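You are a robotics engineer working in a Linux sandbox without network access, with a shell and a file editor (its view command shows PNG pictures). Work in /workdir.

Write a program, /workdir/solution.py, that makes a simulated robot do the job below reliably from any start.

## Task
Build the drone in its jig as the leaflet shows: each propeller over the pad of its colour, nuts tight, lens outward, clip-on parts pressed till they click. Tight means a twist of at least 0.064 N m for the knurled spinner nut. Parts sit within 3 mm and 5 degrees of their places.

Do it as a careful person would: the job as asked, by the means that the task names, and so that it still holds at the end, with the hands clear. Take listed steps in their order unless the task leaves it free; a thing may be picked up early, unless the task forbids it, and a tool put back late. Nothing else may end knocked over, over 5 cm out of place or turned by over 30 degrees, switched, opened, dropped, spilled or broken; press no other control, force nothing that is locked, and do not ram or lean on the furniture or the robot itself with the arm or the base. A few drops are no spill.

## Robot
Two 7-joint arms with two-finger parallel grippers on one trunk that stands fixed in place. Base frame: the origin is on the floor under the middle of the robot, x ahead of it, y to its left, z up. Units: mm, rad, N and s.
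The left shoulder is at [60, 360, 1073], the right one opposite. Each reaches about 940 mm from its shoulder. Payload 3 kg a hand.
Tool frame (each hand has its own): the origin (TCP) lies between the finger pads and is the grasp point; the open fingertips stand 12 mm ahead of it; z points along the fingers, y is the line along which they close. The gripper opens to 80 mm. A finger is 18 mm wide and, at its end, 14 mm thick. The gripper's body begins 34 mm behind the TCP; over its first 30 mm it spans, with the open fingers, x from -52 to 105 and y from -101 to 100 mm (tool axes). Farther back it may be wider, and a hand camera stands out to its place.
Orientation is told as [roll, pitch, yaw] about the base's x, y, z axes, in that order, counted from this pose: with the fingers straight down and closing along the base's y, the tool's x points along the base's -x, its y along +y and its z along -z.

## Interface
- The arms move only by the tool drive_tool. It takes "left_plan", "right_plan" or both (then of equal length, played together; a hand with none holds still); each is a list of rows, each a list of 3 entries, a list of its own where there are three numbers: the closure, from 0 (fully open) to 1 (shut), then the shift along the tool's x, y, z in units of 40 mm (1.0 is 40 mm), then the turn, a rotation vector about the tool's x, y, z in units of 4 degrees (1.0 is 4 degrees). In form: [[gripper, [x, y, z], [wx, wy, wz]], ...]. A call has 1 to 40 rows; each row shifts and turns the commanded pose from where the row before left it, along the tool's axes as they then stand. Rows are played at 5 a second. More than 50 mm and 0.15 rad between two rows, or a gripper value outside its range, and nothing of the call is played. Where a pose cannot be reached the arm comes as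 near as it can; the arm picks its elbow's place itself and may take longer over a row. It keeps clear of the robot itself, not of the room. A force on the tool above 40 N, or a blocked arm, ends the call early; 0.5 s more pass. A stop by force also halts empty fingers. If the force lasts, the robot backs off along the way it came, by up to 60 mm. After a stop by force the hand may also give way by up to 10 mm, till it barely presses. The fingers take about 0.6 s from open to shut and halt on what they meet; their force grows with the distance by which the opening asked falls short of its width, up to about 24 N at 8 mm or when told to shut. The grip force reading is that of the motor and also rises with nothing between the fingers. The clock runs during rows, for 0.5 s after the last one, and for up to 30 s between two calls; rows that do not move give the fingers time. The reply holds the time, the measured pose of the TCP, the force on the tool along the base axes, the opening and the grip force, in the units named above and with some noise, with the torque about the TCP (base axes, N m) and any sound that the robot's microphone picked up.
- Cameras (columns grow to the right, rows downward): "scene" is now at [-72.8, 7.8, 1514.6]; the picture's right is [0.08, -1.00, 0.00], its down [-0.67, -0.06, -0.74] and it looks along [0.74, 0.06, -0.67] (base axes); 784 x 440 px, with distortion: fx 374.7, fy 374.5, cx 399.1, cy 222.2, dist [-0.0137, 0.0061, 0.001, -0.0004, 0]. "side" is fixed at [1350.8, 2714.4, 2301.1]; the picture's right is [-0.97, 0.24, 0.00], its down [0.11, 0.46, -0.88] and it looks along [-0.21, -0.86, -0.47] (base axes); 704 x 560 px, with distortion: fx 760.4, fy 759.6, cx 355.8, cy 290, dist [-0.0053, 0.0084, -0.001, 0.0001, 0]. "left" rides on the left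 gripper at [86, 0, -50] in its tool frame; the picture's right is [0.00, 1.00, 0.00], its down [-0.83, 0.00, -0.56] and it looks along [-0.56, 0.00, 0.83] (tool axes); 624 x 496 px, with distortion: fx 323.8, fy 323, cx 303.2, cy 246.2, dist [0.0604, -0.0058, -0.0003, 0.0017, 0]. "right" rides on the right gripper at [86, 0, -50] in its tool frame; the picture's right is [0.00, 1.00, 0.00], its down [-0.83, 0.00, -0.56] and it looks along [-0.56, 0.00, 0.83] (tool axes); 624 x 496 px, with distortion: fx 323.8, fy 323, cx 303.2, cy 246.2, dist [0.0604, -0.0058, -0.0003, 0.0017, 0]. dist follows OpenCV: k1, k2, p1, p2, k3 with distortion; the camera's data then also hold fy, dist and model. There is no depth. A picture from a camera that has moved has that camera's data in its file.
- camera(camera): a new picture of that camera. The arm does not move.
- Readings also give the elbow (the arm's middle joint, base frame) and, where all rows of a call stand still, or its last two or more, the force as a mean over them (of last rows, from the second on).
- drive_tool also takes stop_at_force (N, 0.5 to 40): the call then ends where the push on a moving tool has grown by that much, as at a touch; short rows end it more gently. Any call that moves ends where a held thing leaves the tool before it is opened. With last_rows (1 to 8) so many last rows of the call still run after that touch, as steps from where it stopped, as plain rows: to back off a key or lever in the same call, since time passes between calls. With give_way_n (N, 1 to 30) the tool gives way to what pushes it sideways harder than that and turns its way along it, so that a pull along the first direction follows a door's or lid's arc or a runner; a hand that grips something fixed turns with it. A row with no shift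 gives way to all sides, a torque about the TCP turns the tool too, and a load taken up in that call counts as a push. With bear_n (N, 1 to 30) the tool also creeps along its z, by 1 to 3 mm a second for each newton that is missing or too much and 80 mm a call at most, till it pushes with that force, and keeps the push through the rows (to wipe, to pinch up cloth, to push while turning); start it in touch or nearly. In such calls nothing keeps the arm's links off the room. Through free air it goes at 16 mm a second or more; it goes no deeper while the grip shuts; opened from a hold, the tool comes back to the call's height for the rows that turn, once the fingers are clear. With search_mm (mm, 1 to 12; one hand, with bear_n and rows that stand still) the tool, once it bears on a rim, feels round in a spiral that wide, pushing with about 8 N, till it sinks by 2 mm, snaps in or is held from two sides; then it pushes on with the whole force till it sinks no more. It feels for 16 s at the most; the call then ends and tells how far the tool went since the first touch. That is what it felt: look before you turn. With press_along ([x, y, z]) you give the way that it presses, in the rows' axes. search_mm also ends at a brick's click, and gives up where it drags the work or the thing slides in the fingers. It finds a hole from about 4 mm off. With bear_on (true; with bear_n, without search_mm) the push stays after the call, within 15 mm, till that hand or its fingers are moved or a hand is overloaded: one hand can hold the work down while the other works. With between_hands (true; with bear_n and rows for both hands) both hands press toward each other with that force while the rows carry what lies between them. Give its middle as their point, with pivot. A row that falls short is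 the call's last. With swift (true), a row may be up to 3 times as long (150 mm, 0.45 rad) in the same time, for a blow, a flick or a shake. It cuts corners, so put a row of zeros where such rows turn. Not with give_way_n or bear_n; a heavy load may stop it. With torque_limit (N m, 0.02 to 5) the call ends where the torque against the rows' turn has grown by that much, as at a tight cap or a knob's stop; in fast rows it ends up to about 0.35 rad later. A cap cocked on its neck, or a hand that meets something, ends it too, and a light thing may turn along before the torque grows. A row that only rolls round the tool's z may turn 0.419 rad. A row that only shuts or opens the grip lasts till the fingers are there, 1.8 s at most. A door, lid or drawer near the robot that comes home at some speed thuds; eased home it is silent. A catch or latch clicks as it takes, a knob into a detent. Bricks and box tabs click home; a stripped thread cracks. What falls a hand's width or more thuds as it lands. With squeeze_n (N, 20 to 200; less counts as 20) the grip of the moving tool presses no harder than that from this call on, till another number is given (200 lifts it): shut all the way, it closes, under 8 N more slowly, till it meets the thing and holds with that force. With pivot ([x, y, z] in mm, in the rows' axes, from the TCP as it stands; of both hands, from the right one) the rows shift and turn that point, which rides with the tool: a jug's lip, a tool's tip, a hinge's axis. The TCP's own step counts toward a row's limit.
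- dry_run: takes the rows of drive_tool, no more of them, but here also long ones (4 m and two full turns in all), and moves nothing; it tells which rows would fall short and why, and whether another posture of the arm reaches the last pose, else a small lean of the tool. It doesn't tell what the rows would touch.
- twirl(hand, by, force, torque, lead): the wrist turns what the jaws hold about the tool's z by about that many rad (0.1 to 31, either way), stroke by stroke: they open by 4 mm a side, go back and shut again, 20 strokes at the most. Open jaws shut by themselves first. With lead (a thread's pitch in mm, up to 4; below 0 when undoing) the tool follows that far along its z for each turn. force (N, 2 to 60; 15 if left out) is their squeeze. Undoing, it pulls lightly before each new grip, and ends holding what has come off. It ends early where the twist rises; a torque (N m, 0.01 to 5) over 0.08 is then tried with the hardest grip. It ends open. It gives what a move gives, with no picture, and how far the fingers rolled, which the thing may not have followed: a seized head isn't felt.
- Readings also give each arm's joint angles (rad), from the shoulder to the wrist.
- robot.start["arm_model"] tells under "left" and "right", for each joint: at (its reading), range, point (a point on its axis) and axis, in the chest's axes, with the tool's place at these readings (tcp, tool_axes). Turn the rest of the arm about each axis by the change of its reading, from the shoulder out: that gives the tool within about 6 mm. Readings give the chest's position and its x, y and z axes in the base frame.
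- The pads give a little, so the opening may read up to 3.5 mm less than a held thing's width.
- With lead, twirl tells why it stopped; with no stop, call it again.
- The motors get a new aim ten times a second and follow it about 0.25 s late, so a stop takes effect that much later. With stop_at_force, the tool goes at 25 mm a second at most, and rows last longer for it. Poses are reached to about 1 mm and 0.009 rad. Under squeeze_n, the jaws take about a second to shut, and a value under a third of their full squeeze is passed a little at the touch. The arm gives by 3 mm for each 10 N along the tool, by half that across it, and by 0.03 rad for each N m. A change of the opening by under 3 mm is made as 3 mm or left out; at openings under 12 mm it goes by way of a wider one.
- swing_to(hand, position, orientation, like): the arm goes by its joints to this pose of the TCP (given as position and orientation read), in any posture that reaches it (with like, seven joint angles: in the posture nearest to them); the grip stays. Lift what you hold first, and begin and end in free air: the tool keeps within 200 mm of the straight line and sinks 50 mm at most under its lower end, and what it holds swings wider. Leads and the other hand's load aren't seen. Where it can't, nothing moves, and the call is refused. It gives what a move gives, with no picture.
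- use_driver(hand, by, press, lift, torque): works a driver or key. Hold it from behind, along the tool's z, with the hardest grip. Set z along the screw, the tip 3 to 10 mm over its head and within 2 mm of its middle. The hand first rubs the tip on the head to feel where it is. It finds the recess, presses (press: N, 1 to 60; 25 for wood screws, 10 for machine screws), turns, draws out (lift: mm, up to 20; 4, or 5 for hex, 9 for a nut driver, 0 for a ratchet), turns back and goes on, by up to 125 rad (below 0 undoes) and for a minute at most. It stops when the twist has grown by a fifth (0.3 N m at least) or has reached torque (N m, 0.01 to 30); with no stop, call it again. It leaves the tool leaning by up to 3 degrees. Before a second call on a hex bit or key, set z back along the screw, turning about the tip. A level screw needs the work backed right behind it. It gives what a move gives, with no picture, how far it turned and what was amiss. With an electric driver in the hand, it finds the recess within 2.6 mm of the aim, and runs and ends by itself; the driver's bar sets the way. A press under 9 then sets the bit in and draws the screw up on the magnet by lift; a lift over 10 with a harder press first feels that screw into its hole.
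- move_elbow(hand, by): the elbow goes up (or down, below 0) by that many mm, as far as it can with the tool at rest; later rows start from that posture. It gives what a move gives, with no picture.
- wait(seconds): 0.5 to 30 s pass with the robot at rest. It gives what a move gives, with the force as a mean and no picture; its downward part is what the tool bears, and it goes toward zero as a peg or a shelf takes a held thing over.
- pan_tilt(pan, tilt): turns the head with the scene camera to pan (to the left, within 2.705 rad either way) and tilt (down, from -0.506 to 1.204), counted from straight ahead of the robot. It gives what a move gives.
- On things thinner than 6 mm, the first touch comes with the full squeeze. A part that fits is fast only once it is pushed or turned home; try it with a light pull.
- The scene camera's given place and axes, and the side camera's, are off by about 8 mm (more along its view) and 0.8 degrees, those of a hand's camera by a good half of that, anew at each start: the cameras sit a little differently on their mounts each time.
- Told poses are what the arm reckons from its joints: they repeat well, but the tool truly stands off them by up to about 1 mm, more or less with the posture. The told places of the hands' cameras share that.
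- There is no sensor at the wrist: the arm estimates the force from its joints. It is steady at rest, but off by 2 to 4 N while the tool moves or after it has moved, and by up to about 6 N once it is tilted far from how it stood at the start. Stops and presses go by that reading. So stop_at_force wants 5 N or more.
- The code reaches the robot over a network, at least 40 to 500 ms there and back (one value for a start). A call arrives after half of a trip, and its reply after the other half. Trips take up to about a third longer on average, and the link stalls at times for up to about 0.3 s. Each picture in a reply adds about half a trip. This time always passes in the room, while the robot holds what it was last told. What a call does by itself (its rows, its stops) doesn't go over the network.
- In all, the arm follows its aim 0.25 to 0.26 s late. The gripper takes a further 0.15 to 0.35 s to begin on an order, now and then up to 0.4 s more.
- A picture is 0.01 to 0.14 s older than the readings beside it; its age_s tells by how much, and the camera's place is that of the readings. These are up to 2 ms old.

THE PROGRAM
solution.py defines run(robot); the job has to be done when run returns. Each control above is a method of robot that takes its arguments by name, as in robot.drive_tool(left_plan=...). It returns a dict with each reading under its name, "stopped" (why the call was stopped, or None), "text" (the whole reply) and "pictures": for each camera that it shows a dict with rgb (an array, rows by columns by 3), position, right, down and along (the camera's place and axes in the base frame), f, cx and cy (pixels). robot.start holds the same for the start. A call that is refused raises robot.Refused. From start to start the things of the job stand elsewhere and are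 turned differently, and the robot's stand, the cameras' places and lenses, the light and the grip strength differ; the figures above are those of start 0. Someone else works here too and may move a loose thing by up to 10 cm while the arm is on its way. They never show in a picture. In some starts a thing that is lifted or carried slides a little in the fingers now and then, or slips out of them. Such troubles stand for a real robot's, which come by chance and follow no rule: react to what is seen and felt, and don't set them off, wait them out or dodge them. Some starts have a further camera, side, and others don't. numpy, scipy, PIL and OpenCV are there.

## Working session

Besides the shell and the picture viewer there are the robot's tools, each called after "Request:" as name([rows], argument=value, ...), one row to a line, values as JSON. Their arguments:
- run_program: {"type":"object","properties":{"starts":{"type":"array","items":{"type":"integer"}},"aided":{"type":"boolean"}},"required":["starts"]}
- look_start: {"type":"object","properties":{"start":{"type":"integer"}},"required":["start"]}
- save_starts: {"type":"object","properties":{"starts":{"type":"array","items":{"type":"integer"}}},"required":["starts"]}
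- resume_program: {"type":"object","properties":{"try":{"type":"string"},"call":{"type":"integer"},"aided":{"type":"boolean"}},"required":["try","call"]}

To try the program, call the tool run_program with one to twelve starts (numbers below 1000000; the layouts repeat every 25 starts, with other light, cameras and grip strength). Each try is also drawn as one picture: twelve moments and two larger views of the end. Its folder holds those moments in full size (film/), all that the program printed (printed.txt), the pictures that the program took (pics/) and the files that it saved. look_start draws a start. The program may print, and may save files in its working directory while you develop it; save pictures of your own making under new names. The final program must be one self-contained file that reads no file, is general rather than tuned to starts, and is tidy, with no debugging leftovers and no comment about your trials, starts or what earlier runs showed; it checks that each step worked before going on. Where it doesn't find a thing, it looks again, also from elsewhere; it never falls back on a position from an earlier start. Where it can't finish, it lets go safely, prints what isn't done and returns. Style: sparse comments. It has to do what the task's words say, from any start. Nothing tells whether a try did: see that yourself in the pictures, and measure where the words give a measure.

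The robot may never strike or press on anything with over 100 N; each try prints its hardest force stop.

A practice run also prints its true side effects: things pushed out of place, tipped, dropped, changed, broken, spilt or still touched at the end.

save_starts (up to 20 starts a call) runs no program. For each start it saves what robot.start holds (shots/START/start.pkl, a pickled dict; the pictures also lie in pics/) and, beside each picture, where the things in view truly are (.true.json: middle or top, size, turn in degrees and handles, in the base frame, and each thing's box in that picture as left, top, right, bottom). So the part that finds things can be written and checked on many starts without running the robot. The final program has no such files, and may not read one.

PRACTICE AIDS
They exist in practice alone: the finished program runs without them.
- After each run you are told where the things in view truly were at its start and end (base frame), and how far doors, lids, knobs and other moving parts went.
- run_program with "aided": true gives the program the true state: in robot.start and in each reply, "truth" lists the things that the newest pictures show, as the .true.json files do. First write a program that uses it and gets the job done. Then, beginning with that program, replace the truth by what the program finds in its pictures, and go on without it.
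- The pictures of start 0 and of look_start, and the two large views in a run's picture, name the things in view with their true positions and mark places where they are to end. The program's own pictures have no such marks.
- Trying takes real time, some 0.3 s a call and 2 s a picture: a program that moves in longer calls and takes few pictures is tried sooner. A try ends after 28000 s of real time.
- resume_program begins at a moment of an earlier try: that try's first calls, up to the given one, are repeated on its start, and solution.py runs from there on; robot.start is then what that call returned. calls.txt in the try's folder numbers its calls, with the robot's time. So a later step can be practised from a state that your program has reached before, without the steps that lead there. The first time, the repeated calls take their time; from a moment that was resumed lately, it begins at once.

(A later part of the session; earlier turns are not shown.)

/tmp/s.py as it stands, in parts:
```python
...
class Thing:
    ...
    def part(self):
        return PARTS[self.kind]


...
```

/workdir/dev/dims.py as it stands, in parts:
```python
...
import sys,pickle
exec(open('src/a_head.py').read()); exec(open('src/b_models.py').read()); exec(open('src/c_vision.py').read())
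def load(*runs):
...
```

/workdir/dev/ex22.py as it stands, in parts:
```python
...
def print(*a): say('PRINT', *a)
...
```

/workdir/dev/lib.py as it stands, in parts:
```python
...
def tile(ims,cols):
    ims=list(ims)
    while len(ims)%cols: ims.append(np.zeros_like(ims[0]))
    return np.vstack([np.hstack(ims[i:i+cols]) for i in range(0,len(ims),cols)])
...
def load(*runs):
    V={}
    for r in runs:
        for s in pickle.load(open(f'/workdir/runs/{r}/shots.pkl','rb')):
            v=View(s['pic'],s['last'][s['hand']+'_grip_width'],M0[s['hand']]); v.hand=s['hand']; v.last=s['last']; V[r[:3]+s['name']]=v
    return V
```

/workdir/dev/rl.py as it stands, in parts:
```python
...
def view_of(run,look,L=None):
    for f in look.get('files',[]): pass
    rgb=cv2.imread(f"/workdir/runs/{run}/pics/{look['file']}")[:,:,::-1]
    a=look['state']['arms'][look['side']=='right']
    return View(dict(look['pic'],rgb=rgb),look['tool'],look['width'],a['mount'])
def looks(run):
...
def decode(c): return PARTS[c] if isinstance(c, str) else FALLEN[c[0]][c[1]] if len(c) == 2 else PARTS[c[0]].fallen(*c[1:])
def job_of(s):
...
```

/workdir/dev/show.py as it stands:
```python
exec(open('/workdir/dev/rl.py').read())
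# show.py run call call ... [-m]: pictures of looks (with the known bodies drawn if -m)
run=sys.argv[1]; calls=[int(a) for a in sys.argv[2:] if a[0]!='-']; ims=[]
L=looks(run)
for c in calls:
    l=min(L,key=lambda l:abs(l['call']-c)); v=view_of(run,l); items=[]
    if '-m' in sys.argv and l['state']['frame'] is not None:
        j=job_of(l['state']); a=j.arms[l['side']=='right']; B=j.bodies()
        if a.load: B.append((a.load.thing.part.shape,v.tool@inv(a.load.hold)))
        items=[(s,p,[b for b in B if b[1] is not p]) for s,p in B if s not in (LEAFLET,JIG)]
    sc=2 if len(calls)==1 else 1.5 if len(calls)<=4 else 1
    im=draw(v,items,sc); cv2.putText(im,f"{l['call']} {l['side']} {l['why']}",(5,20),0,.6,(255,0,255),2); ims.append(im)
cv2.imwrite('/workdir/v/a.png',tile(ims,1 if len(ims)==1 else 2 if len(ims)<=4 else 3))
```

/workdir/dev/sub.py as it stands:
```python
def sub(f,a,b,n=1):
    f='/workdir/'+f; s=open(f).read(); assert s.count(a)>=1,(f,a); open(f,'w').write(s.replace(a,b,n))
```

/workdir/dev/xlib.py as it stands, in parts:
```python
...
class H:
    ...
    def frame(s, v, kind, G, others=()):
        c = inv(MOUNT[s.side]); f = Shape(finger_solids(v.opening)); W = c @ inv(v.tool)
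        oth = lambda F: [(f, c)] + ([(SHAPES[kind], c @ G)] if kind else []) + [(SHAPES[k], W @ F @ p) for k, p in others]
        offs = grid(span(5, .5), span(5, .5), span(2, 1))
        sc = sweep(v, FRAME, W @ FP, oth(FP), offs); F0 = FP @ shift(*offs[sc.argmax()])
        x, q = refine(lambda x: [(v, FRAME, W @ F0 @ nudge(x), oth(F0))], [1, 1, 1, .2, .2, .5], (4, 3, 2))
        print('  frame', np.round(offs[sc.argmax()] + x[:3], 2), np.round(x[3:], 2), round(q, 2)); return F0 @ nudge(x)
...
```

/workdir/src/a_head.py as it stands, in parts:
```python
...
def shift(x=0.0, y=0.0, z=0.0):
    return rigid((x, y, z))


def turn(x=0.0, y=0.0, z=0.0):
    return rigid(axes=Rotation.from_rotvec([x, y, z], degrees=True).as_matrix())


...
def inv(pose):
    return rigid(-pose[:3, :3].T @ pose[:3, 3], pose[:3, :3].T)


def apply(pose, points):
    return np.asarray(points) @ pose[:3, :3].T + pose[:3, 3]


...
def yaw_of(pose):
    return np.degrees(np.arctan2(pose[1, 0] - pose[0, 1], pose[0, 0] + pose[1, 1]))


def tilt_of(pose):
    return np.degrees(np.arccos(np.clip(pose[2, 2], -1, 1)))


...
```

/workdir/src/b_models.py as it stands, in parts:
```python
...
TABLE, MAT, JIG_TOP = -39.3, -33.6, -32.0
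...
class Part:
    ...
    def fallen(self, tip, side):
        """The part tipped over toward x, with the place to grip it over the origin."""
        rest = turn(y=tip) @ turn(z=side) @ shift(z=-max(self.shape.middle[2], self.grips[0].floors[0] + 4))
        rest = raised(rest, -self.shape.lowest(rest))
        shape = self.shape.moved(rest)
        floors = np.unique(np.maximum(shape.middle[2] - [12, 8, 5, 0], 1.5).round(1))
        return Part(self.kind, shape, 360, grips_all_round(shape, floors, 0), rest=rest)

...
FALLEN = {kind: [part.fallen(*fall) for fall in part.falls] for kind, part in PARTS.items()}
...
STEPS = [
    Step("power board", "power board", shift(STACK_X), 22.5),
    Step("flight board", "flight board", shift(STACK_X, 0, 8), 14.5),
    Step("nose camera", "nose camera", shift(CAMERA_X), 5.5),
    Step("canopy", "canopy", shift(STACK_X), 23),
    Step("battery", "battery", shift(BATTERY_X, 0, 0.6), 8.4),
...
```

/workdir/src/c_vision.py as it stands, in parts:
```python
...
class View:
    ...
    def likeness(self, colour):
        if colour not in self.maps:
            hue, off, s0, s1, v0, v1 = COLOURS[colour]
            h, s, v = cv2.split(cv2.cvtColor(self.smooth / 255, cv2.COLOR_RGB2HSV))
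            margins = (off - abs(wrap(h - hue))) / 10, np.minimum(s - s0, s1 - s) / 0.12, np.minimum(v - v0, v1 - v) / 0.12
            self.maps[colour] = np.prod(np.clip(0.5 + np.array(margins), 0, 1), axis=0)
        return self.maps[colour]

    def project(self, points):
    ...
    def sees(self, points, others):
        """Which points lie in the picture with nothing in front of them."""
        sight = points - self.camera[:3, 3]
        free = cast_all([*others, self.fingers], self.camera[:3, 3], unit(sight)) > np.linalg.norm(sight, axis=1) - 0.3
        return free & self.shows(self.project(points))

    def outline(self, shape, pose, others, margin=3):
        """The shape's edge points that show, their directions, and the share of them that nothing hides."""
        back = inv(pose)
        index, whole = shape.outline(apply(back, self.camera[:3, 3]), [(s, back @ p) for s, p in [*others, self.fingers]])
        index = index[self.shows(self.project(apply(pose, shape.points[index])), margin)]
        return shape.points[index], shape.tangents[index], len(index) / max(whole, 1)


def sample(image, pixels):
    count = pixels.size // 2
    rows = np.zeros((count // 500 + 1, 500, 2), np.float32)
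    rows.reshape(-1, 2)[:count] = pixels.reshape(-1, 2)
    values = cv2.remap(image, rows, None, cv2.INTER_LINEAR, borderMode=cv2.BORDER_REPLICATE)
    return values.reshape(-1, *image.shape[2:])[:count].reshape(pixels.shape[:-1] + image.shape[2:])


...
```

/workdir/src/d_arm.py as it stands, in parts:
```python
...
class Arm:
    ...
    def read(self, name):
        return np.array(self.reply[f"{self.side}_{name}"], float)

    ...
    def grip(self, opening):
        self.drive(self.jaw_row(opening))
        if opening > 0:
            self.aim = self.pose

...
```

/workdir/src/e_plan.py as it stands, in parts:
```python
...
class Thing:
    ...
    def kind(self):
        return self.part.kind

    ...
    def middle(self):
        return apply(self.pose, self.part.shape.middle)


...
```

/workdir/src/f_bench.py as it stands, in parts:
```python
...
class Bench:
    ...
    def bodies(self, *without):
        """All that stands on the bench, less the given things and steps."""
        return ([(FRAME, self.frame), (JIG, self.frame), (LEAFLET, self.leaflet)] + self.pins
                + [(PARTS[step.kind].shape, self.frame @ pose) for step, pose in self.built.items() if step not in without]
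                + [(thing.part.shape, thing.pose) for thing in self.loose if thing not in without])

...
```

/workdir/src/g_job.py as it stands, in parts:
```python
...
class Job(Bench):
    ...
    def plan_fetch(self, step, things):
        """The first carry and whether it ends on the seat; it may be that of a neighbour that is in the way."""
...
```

View /workdir/v/a.png

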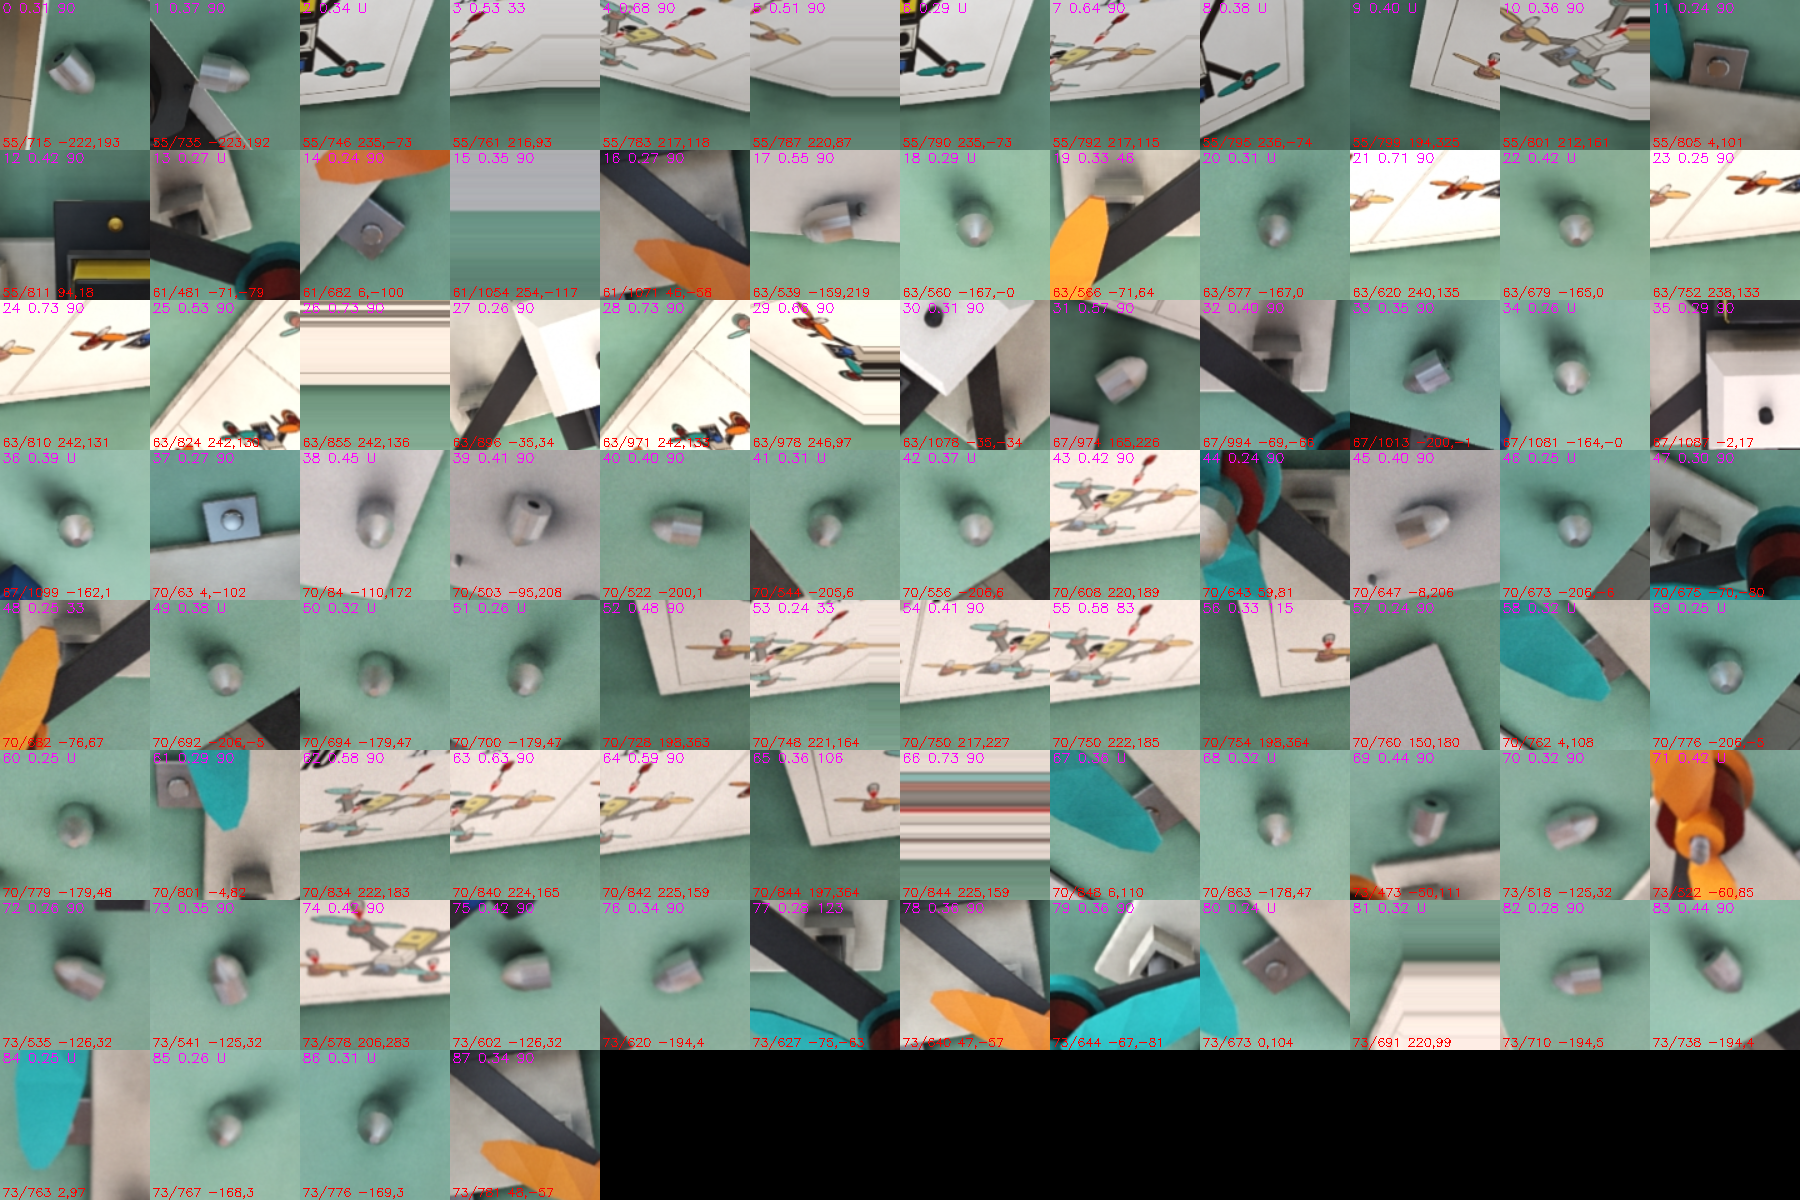

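```bash
cd /workdir && cat > dev/t27.py <<'E'
exec(open('/workdir/dev/rl.py').read())
import re
rows=pickle.load(open('/workdir/dev/seconds.pkl','rb'))
sel=[r for r in rows if r['score']>.235 and 'nut' in str(r['code'])]
TRUE={0,1,17,18,20,22,31,33,34,36,38,39,40,41,42,45,46,49,50,51,59,60,68,69,70,72,73,75,76,82,83,85,86}
LL={}; out=[]
for i,r in enumerate(sel):
    run=r['run']; L=LL.get(run) or LL.setdefault(run,looks(run))
    cands=[int(m) for m in re.findall(r'\[ *(\d+) +\d+\] +cands',open(f'/workdir/runs/{run}/log.txt').read()) if int(m)<=r['call']][-1]
    a=[l for l in L if l['call']<=cands][-1]; b=L[r['k']]; j=job_of(b['state']); part=decode(r['code'])
    pose=shift(*apply(j.frame,r['at']))@turn(z=r['yaw']); vs=[view_of(run,a),view_of(run,b)]
    shown=[v.outline(part.shape,pose,j.bodies())[2] for v in vs]
    col=[]
    for v in vs:
        s=apply(pose,part.shape.key_spots); s=s[v.sees(s,[*j.bodies(),(part.shape,pose)])]; col.append(sample(v.likeness('steel'),v.project(s)).mean() if len(s)>2 else np.nan)
    out.append((i in TRUE,i,r['score'],*shown,*col))
for t in (True,False):
    print(t); print(' | '.join('%d %.2f s%.1f,%.1f c%.1f,%.1f'%o[1:] for o in out if o[0]==t))
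E
OMP_NUM_THREADS=1 python3 dev/t27.py
```

```text
True
0 0.31 s1.0,1.0 c0.8,0.8 | 1 0.37 s0.7,1.0 c0.9,0.9 | 17 0.55 s1.0,1.0 c1.0,0.9 | 18 0.29 s1.0,1.0 c0.6,0.8 | 20 0.31 s1.0,1.0 c0.8,0.7 | 22 0.42 s1.0,1.0 c1.0,0.8 | 31 0.57 s1.0,1.0 c1.0,1.0 | 33 0.35 s1.0,1.0 c0.8,0.8 | 34 0.26 s1.0,1.0 c0.6,0.8 | 36 0.39 s1.0,1.0 c0.9,0.8 | 38 0.45 s1.0,1.0 c1.0,1.0 | 39 0.41 s1.0,1.0 c1.0,1.0 | 40 0.40 s1.0,1.0 c0.9,0.9 | 41 0.31 s1.0,1.0 c0.8,0.8 | 42 0.37 s1.0,1.0 c0.9,0.9 | 45 0.40 s1.0,1.0 c1.0,1.0 | 46 0.25 s1.0,1.0 c0.5,0.5 | 49 0.38 s1.0,1.0 c0.9,0.9 | 50 0.32 s1.0,1.0 c0.9,0.7 | 51 0.26 s0.5,1.0 c0.8,0.9 | 59 0.25 s1.0,1.0 c0.9,0.7 | 60 0.25 s1.0,1.0 c0.9,0.7 | 68 0.32 s1.0,1.0 c0.9,0.8 | 69 0.44 s1.0,1.0 c1.0,0.8 | 70 0.32 s1.0,1.0 c1.0,0.8 | 72 0.26 s1.0,1.0 c0.9,1.0 | 73 0.35 s1.0,1.0 c1.0,1.0 | 75 0.42 s1.0,1.0 c1.0,1.0 | 76 0.34 s1.0,1.0 c0.9,0.9 | 82 0.28 s1.0,1.0 c0.9,0.9 | 83 0.44 s1.0,1.0 c0.9,0.9 | 85 0.26 s1.0,1.0 c0.9,0.8 | 86 0.31 s1.0,1.0 c0.7,0.7
False
2 0.34 s0.4,0.4 c1.0,1.0 | 3 0.53 s0.3,0.3 c1.0,1.0 | 4 0.68 s0.3,0.3 c1.0,1.0 | 5 0.51 s0.3,0.3 c1.0,1.0 | 6 0.29 s0.5,0.5 c1.0,1.0 | 7 0.64 s0.3,0.3 c1.0,1.0 | 8 0.38 s0.4,0.4 c1.0,1.0 | 9 0.40 s0.4,0.5 c1.0,1.0 | 10 0.36 s0.6,0.6 c1.0,1.0 | 11 0.24 s0.5,0.6 c1.0,0.7 | 12 0.42 s0.2,0.3 cnan,0.7 | 13 0.27 s0.3,0.6 c0.7,0.9 | 14 0.24 s0.4,0.4 c1.0,1.0 | 15 0.35 s0.4,0.0 c1.0,nan | 16 0.27 s0.5,0.5 c0.8,0.8 | 19 0.33 s0.8,0.1 c1.0,nan | 21 0.71 s0.3,0.3 c1.0,1.0 | 23 0.25 s0.4,0.4 c1.0,1.0 | 24 0.73 s0.3,0.3 c1.0,1.0 | 25 0.53 s0.3,0.3 c1.0,1.0 | 26 0.73 s0.3,0.0 c1.0,nan | 27 0.26 s0.5,0.5 c1.0,1.0 | 28 0.73 s0.3,0.4 c1.0,1.0 | 29 0.66 s0.4,0.4 c1.0,1.0 | 30 0.31 s0.5,0.4 c1.0,0.4 | 32 0.40 s0.5,0.2 c1.0,nan | 35 0.29 s0.4,0.6 c1.0,1.0 | 37 0.27 s0.4,0.4 c1.0,0.9 | 43 0.42 s0.5,0.5 c1.0,1.0 | 44 0.24 s0.7,0.2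 c1.0,nan | 47 0.30 s0.5,0.6 c1.0,1.0 | 48 0.25 s1.0,0.2 c0.8,nan | 52 0.48 s0.4,0.5 c1.0,1.0 | 53 0.24 s0.6,0.6 c1.0,1.0 | 54 0.41 s0.6,0.6 c1.0,1.0 | 55 0.58 s0.5,0.5 c1.0,1.0 | 56 0.33 s0.4,0.4 c1.0,1.0 | 57 0.24 s1.0,1.0 c1.0,1.0 | 58 0.32 s0.7,0.2 c1.0,nan | 61 0.29 s0.7,0.6 c1.0,1.0 | 62 0.58 s0.4,0.4 c1.0,1.0 | 63 0.63 s0.5,0.5 c1.0,1.0 | 64 0.59 s0.5,0.5 c1.0,1.0 | 65 0.36 s0.3,0.4 c1.0,1.0 | 66 0.73 s0.5,0.0 c1.0,nan | 67 0.36 s0.8,0.2 c1.0,nan | 71 0.42 s1.0,0.3 c1.0,nan | 74 0.42 s0.4,0.3 c1.0,1.0 | 77 0.28 s0.8,0.2 c1.0,nan | 78 0.36 s0.5,0.5 c0.9,0.9 | 79 0.36 s0.7,0.3 c0.6,0.8 | 80 0.24 s0.7,0.7 c0.9,0.8 | 81 0.32 s0.4,0.0 c1.0,nan | 84 0.25 s0.2,0.4 c1.0,0.9 | 87 0.34 s0.5,0.6 c0.8,0.9
```

```bash
cd /workdir && cat > dev/t28.py <<'E'
exec(open('/workdir/dev/rl.py').read())
import re
rows=pickle.load(open('/workdir/dev/seconds.pkl','rb'))
LL={}; ims=[]; seen=[]
for i,r in enumerate(rows):
    if r['score']<.15 or 'nut' in str(r['code']): continue
    run=r['run']
    if any(s['run']==run and str(s['code'])[:8]==str(r['code'])[:8] and np.linalg.norm(s['at']-r['at'])<12 and abs(s['score']-r['score'])<.1 for s in seen): continue
    seen.append(r)
    if 'camera' in str(r['code']) and r['score']>.38: continue
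    L=LL.get(run) or LL.setdefault(run,looks(run))
    cands=[int(m) for m in re.findall(r'\[ *(\d+) +\d+\] +cands',open(f'/workdir/runs/{run}/log.txt').read()) if int(m)<=r['call']][-1]
    a=[l for l in L if l['call']<=cands][-1]; b=L[r['k']]; j=job_of(b['state']); part=decode(r['code'])
    pose=shift(*apply(j.frame,r['at']))@turn(z=r['yaw']); vs=[view_of(run,a),view_of(run,b)]; v=vs[1]
    shown=np.mean([v.outline(part.shape,pose,j.bodies())[2] for v in vs])
    p=v.project(apply(pose,part.shape.middle)); im=cv2.getRectSubPix(v.rgb[:,:,::-1].astype(np.uint8),(170,170),tuple(p.tolist()))
    im=cv2.resize(im,(140,140)); cv2.putText(im,f"{part.kind[:6]} {'U' if isinstance(r['code'],str) else r['code'][1]}",(2,12),0,.45,(255,0,255),1); cv2.putText(im,f"{run[-2:]}/{r['call']} {r['score']:.2f} s{shown:.1f}",(2,136),0,.42,(0,0,255),1); ims.append((r['score']*shown**2,im))
ims=[im for s,im in sorted(ims,key=lambda p:-p[0])]
print(len(ims)); cv2.imwrite('/workdir/v/a.png',tile(ims[:117],13))
E
OMP_NUM_THREADS=1 python3 dev/t28.py
```

```text
Traceback (most recent call last):
  File "/workdir/dev/t28.py", line 12, in <module>
    cands=[int(m) for m in re.findall(r'\[ *(\d+) +\d+\] +cands',open(f'/workdir/runs/{run}/log.txt').read()) if int(m)<=r['call']][-1]
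          ~~~~~~~~~~~~~~~~~~~~~~~~~~~~~~~~~~~~~~~~~~~~~~~~~~~~~~~~~~~~~~~~~~~~~~~~~~~~~~~~~~~~~~~~~~~~~~~~~~~~~~~~~~~~~~~~~~~~~~~~~^^^^
IndexError: list index out of range
```

View /workdir/v/a.png

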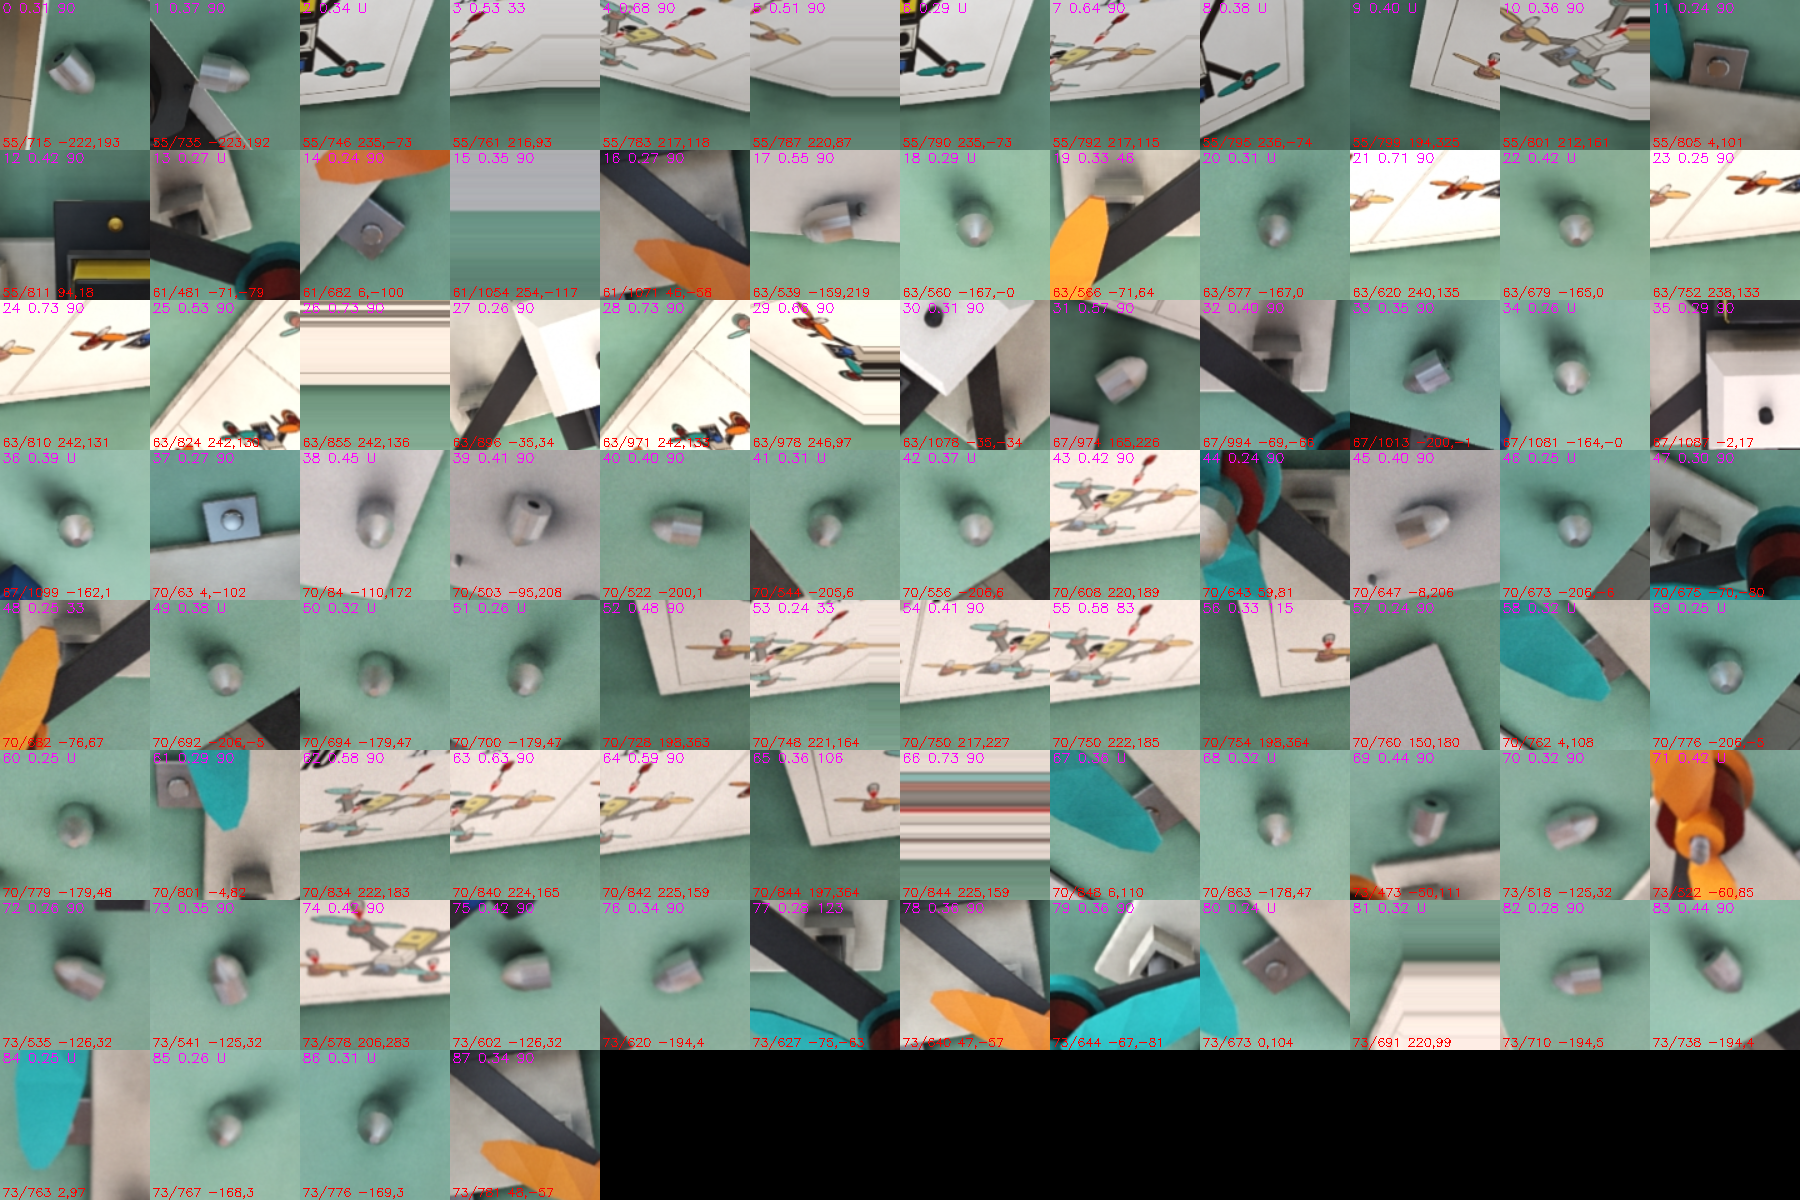

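```bash
cd /workdir && python3 - <<'E'
exec(open('dev/sub.py').read())
sub('dev/t28.py',"if int(m)<=r['call']][-1]","if int(m)<=r['call']]; cands=cands[-1] if cands and 'board' not in str(r['code']) else L[r['k']-1]['call']")
E
OMP_NUM_THREADS=1 python3 dev/t28.py && echo ok
```

```text
112
ok
```

View /workdir/v/a.png

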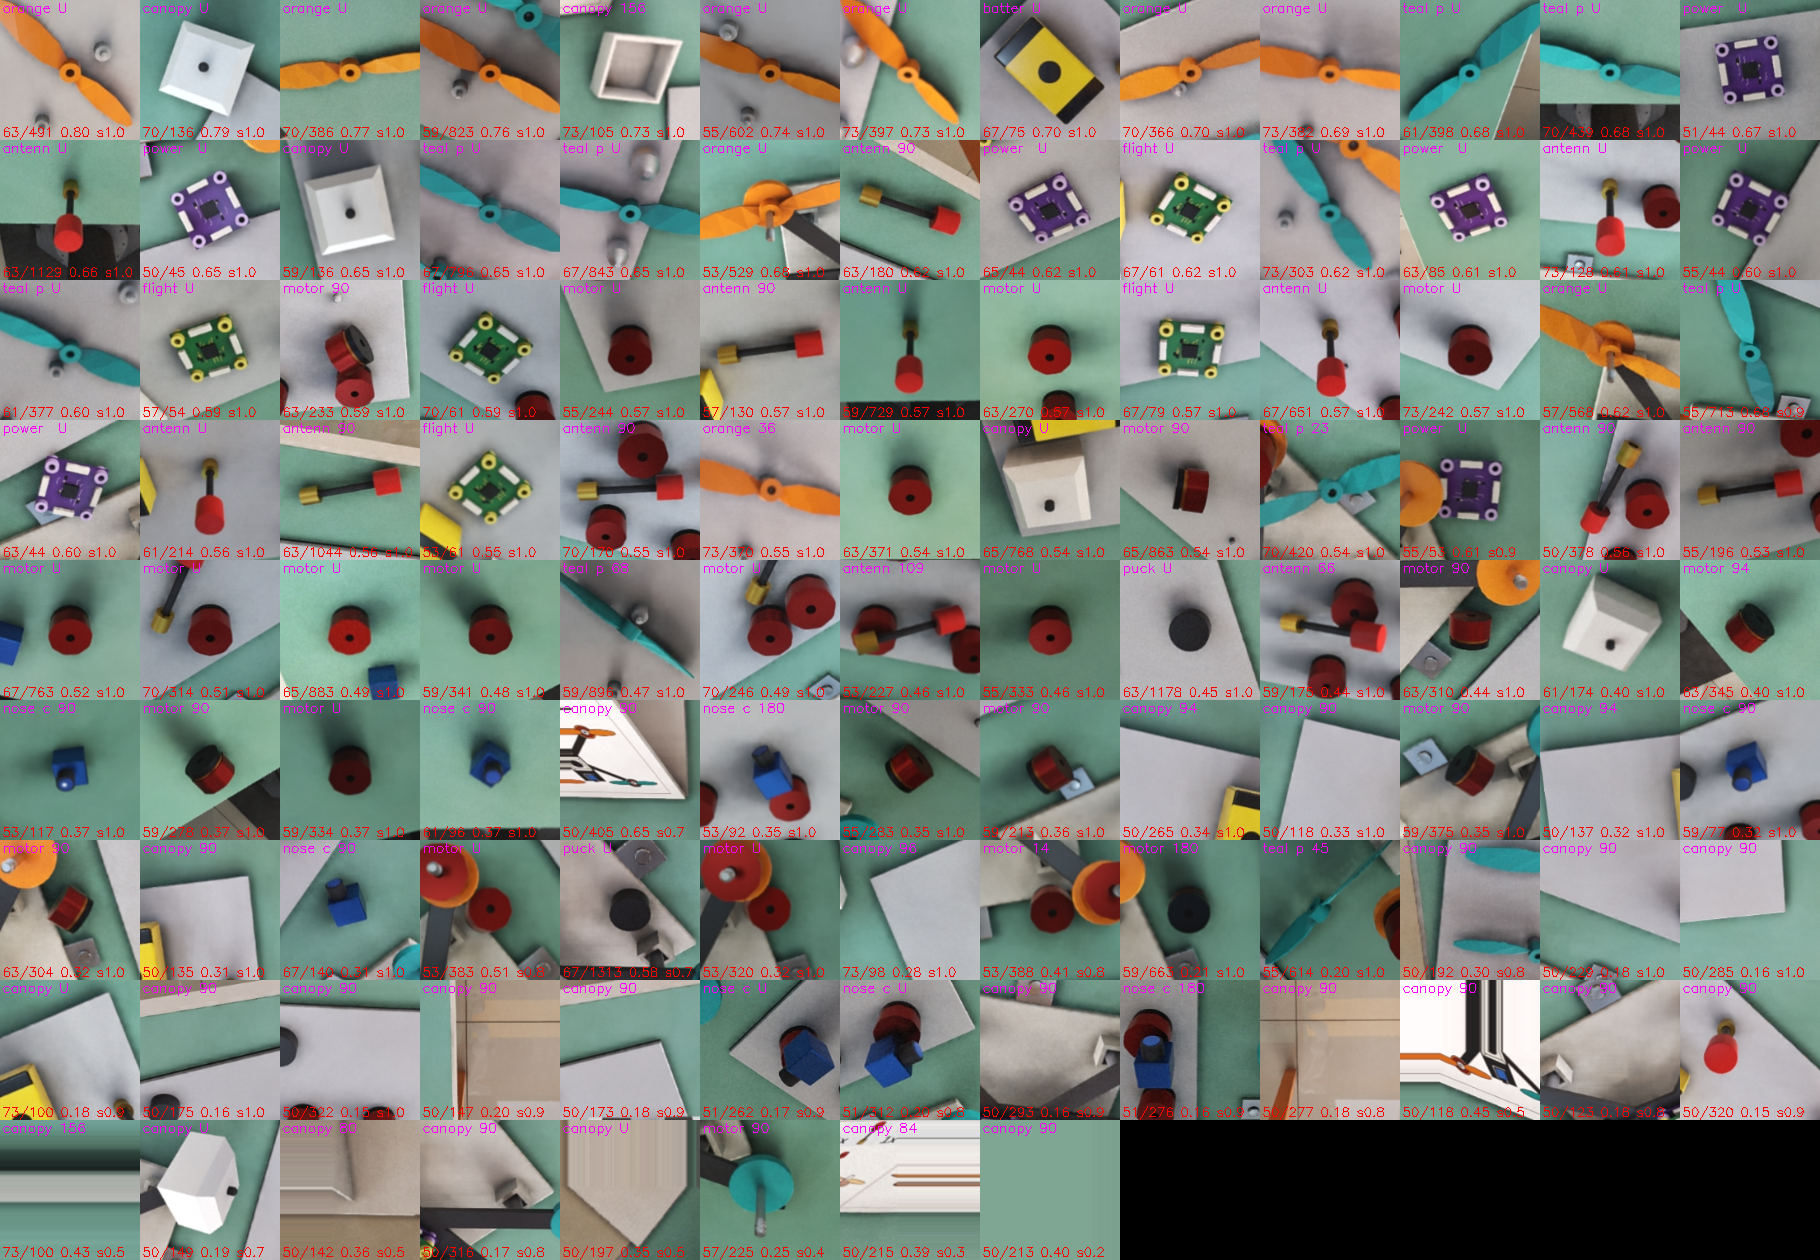

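```bash
cd /workdir && python3 - <<'E'
exec(open('dev/sub.py').read())
sub('src/b_models.py','''        rest = turn(y=tip) @ turn(z=side) @ shift(z=-max(self.shape.middle[2], self.grips[0].floors[0] + 4))
''','''        middle = np.maximum(self.shape.middle, [-np.inf, -np.inf, self.grips[0].floors[0] + 4])
        rest = turn(y=tip) @ turn(z=side) @ shift(*-middle)
''')
E
cat > dev/t29.py <<'E'
exec(open('/workdir/dev/rl.py').read())
def po(T): return f"az{np.degrees(np.arctan2(T[1,0],T[0,0])):.0f} t{180-tilt_of(T):.0f}{'+' if T[2,0]>0 else '-'}"
def show(j,step,things):
    t=time.time(); c,d=j.plan_fetch(step,things)
    if not c.arm: print('  none',round(time.time()-t)); return
    R=c.target@(c.thing.part.rest if c.thing.part.rest is not None else np.eye(4))
    print('  ',c.thing.kind,c.arm.side,f'cost {c.cost:.0f} w{c.grip.width:.0f} back',c.grip.backs,po(c.thing.pose@c.grasp),'->',po(c.target@c.hold),'ends tip',round(tilt_of(R)),'yaw',round(yaw_of(c.target)),(inv(j.frame)@c.target)[:2,3].round(),d,f'{time.time()-t:.0f}s')
    return c
if __name__=='__main__':
    L=looks('024_start65'); l=[l for l in L if l['call']==92][0]
    for k,part in enumerate(FALLEN['nose camera']):
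        for at,yaw in (((-141,-240,MAT),156),((-141,-240,MAT),20),((-163,2,TABLE),180),((-200,0,TABLE),180)):
            j=job_of(l['state']); th=Thing(part,j.frame@shift(*at)@turn(z=yaw),.5,True); j.loose.append(th); print(k,at,yaw,end=''); show(j,STEPS[2],[th])
E
OMP_NUM_THREADS=1 python3 dev/t29.py
```

```text
0 (-141, -240, -33.6) 156   nose camera left cost 56 w25 back (0,) az-1 t50+ -> az-85 t23- ends tip 26 yaw 80 [-158.   13.] False 8s
0 (-141, -240, -33.6) 20   nose camera right cost 55 w25 back (0,) az178 t45+ -> az84 t26- ends tip 26 yaw -80 [-158.  -13.] False 7s
0 (-163, 2, -39.3) 180   nose camera right cost 22 w18 back (0,) az-180 t14- -> az-40 t50+ ends tip 26 yaw -40 [-150.   -9.] False 0s
0 (-200, 0, -39.3) 180   nose camera right cost 23 w18 back (0,) az-180 t14- -> az-40 t50+ ends tip 26 yaw -40 [-150.   -9.] False 1s
1 (-141, -240, -33.6) 156   motor right cost 8 w27 back (0,) az20 t0- -> az-180 t0- ends tip 0 yaw -180 [-160.    0.] False 5s
1 (-141, -240, -33.6) 20   motor right cost 8 w27 back (0,) az-20 t0- -> az-180 t0- ends tip 0 yaw -180 [-160.    0.] False 4s
1 (-163, 2, -39.3) 180   nose camera right cost 22 w28 back (0,) az-180 t14- -> az-40 t50+ ends tip 26 yaw -40 [-153.   -6.] False 0s
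1 (-200, 0, -39.3) 180   nose camera right cost 23 w28 back (0,) az-180 t14- -> az-40 t50+ ends tip 26 yaw -40 [-153.   -6.] False 0s
2 (-141, -240, -33.6) 156   motor right cost 8 w27 back (0,) az30 t0- -> az-180 t0- ends tip 0 yaw -180 [-160.    0.] False 4s
2 (-141, -240, -33.6) 20   motor right cost 8 w27 back (0,) az-20 t0- -> az-180 t0- ends tip 0 yaw -180 [-160.    0.] False 5s
2 (-163, 2, -39.3) 180   nose camera right cost 22 w28 back (0,) az-180 t14- -> az-40 t50+ ends tip 26 yaw -40 [-153.   -6.] False 0s
2 (-200, 0, -39.3) 180   nose camera right cost 23 w28 back (0,) az-180 t14- -> az-40 t50+ ends tip 26 yaw -40 [-153.   -6.] False 0s
3 (-141, -240, -33.6) 156   motor right cost 8 w27 back (0,) az30 t0- -> az-180 t0- ends tip 0 yaw -180 [-160.    0.] False 8s
3 (-141, -240, -33.6) 20   nose camera left cost 55 w28 back (0,) az110 t30- -> az40 t40+ ends tip 110 yaw -50 [-153.    6.] False 8s
3 (-163, 2, -39.3) 180   nose camera right cost 22 w18 back (0,) az-180 t14- -> az-40 t50+ ends tip 116 yaw -40 [-153.   -6.] False 1s
3 (-200, 0, -39.3) 180   nose camera right cost 22 w18 back (0,) az-180 t14- -> az-40 t50+ ends tip 116 yaw -40 [-153.   -6.] False 1s
```

```bash
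cd /workdir && awk '{n=substr($0,2,4)+0} n>=411 && n<=450' runs/024_start55/log.txt | grep 'cands\|second' | cut -c1-230 | head -8;  awk '{n=substr($0,2,4)+0} n>=890 && n<=940' runs/024_start59/log.txt | grep 'cands\|second\|take\|PRINT\|set as' | cut -c1-230 | head -14; python3 dev/show.py 024_start55 415 417 614 && cp v/a.png v/b.png
```

```text
[ 415    735]   cands [(('teal propeller', 45, 0), 0.17, 708.0, 169.0)]
[ 417    744]   cands []
[ 419    748]   cands []
[ 421    760]   cands [(('teal propeller', 45, 0), 0.19, 710.0, 168.0), (('teal propeller', 45, 0), 0.17, 715.0, 152.0)]
[ 423    765]   cands []
[ 426    776]   cands []
[ 429    787]   cands []
[ 431    796]   cands []
[ 890   1784] PRINT practice drop.
[ 894   1790]   cands [(('teal propeller', 45, 0), 0.3, 676.0, 342.0), (('motor', 90, 0), 0.23, 674.0, 168.0)]
[ 896   1796]   second ('teal propeller', 68, -1) 0.47 [-94.21 278.69 -33.49] yaw 158 tilt 0.0
[ 898   1801]   second ('motor', 90, 0) 0.1 [-93.42  96.67  13.91] yaw 2 tilt 11.2
[ 900   1805]   cands []
[ 902   1808]   cands []
[ 904   1811]   cands []
[ 906   1814]   cands []
[ 908   1818]   cands []
[ 910   1822]   cands []
[ 912   1825]   cands []
[ 914   1830]   cands []
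[ 916   1835]   cands []
[ 919   1846]   cands []
```

View /workdir/v/b.png

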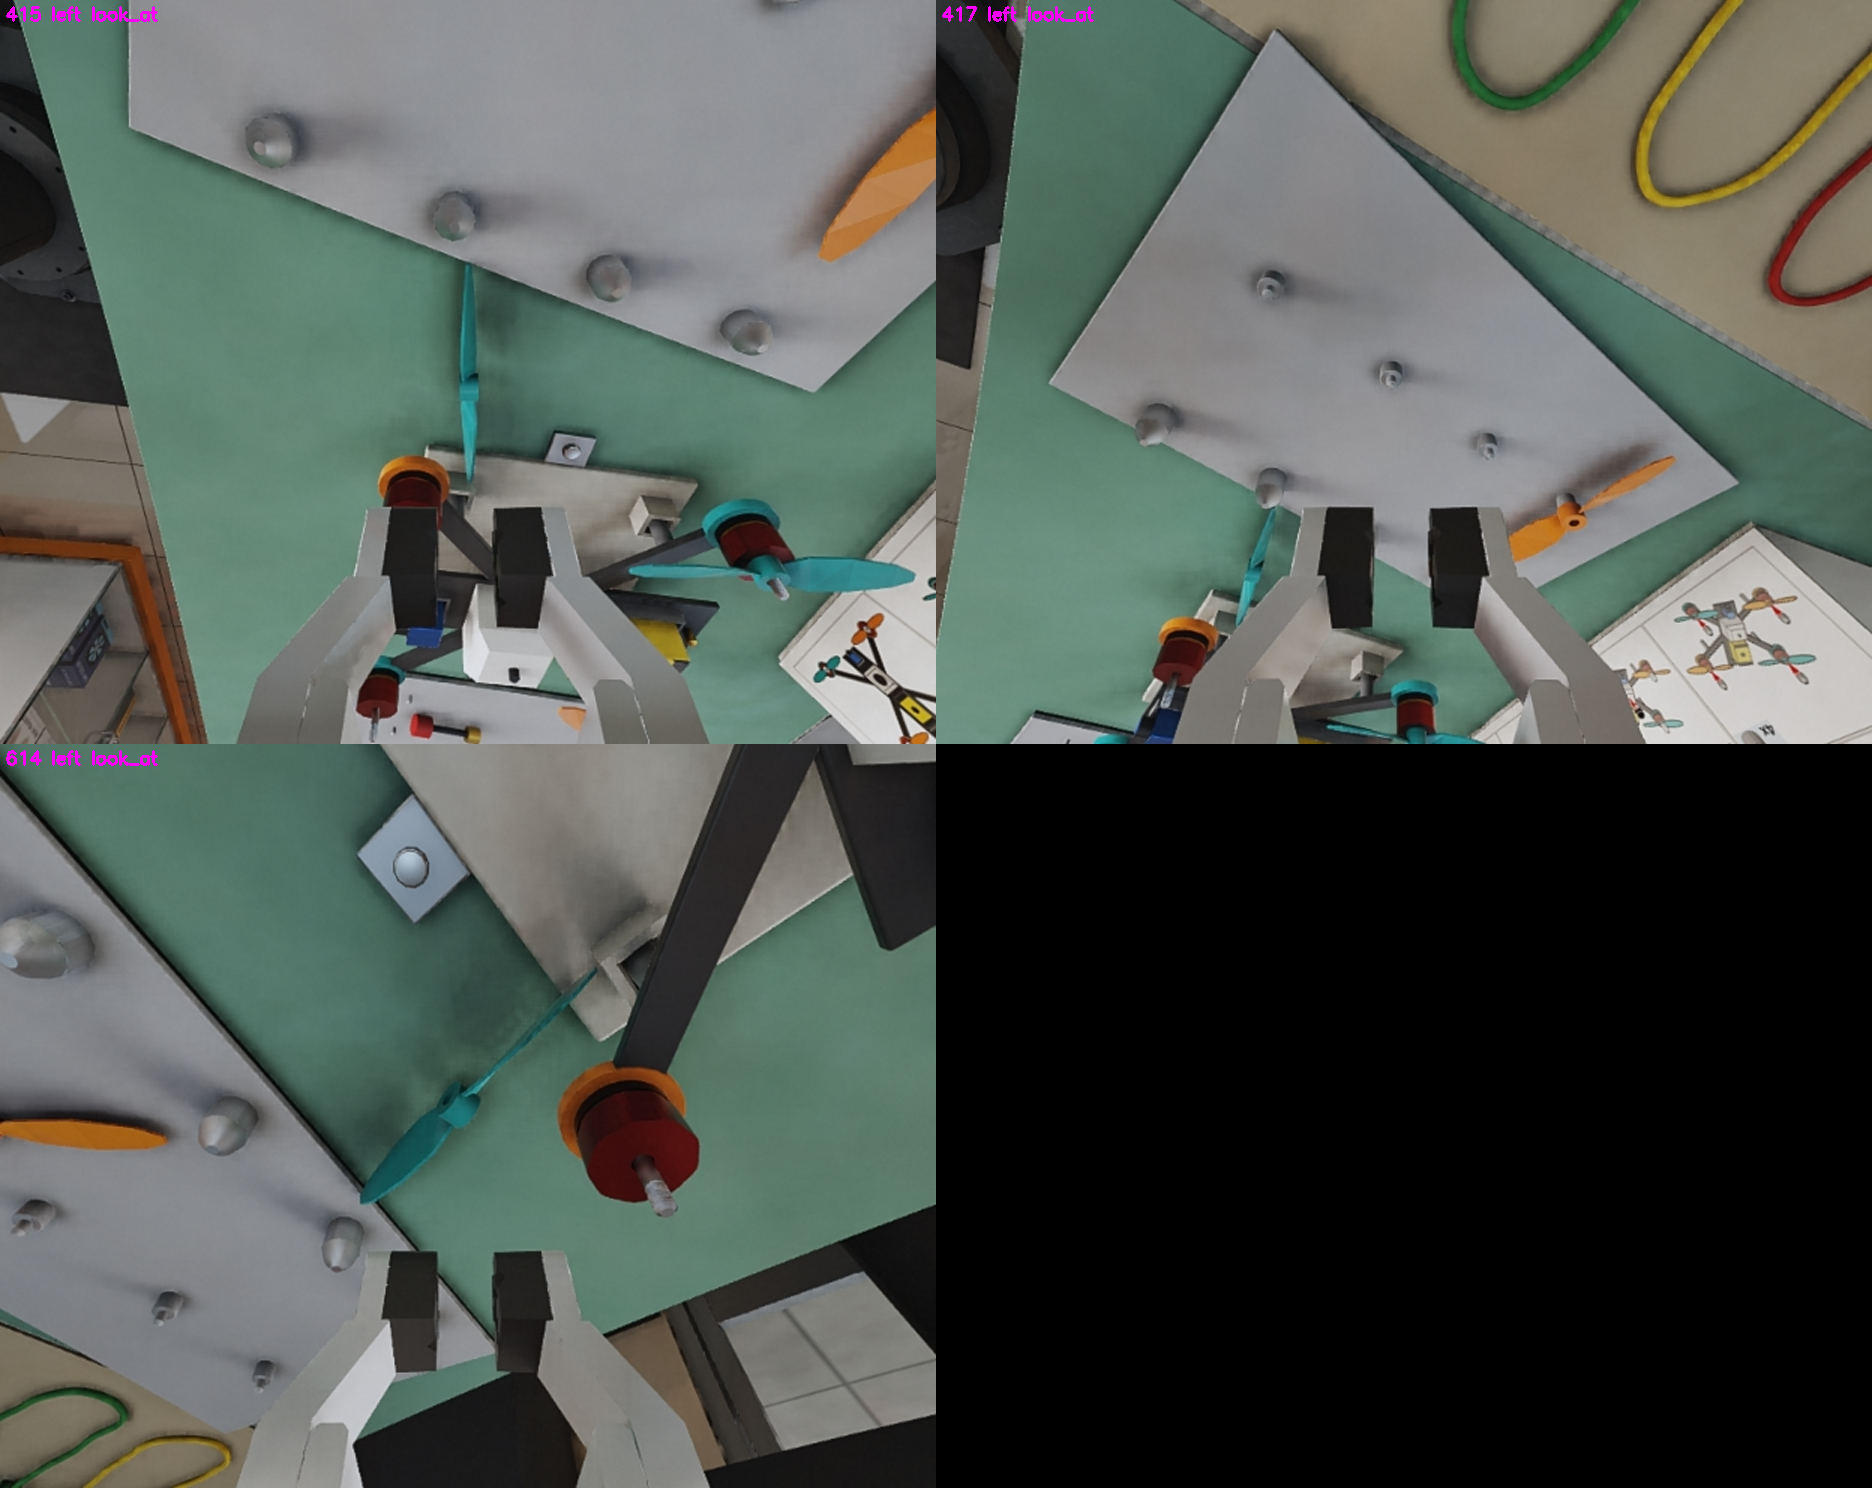

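```bash
cd /workdir && awk '{n=substr($0,2,4)+0} n>=920 && n<=1010' runs/024_start59/log.txt | grep 'second (.teal\|second teal\|take\|took\|PRINT\|set as\|follow teal\|load\|lower' | cut -c1-200 | head -14; echo; awk '{n=substr($0,2,4)+0} n>=369 && n<=400' runs/024_start59/log.txt | grep 'second\|take\|took\|PRINT\|set as\|follow motor\|load\|lower' | cut -c1-200 | head -8; python3 dev/show.py 024_start59 375 379 -m
```

```text
[ 931   1866]  take ('teal propeller', 68, -1) left cost 99.5 w52.26678684887999 [675.49 341.42 748.06] az135 t0 W538 b30 r-43 s0 -> az157 t0 W471 b21 r0 s0
[ 935   1882]   follow teal propeller [675.49 341.42 748.06] [-0.42  0.17 -0.43 -0.   -0.   -0.08] 0.6 
[ 939   1887]   took w 8.5 grip 37.5
[ 941   1890]   load [0. 0. 0. 0. 0. 0.] [0.08, 0.14]
[ 944   1894]   lower False off [ 0.47 -0.16  4.95] F [ 3.  -0.6  1.6]
[ 947   1898]   set aside az157 t0 W465 b25 r1 s0
[ 987   2014] PRINT no teal propeller is to be seen.

[ 369    684] PRINT practice drop.
[ 375    695]   second ('motor', 90, 0) 0.35 [-26.76 -85.71 -34.28] yaw 111 tilt 0.0
[ 387    718]   second ('motor', 90, 0) 0.35 [-26.99 -84.93 -34.44] yaw 114 tilt 0.0
[ 399    749]   second ('motor', 90, 0) 0.43 [-26.42 -85.66 -34.59] yaw 110 tilt 0.0
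[ 399    749]  take motor right cost 9.5 w27.3 [ 743.48 -137.73  747.83] az-61 t0 W639 b44 r-101 s0 -> az-180 t0 W615 b40 r37 s0
```

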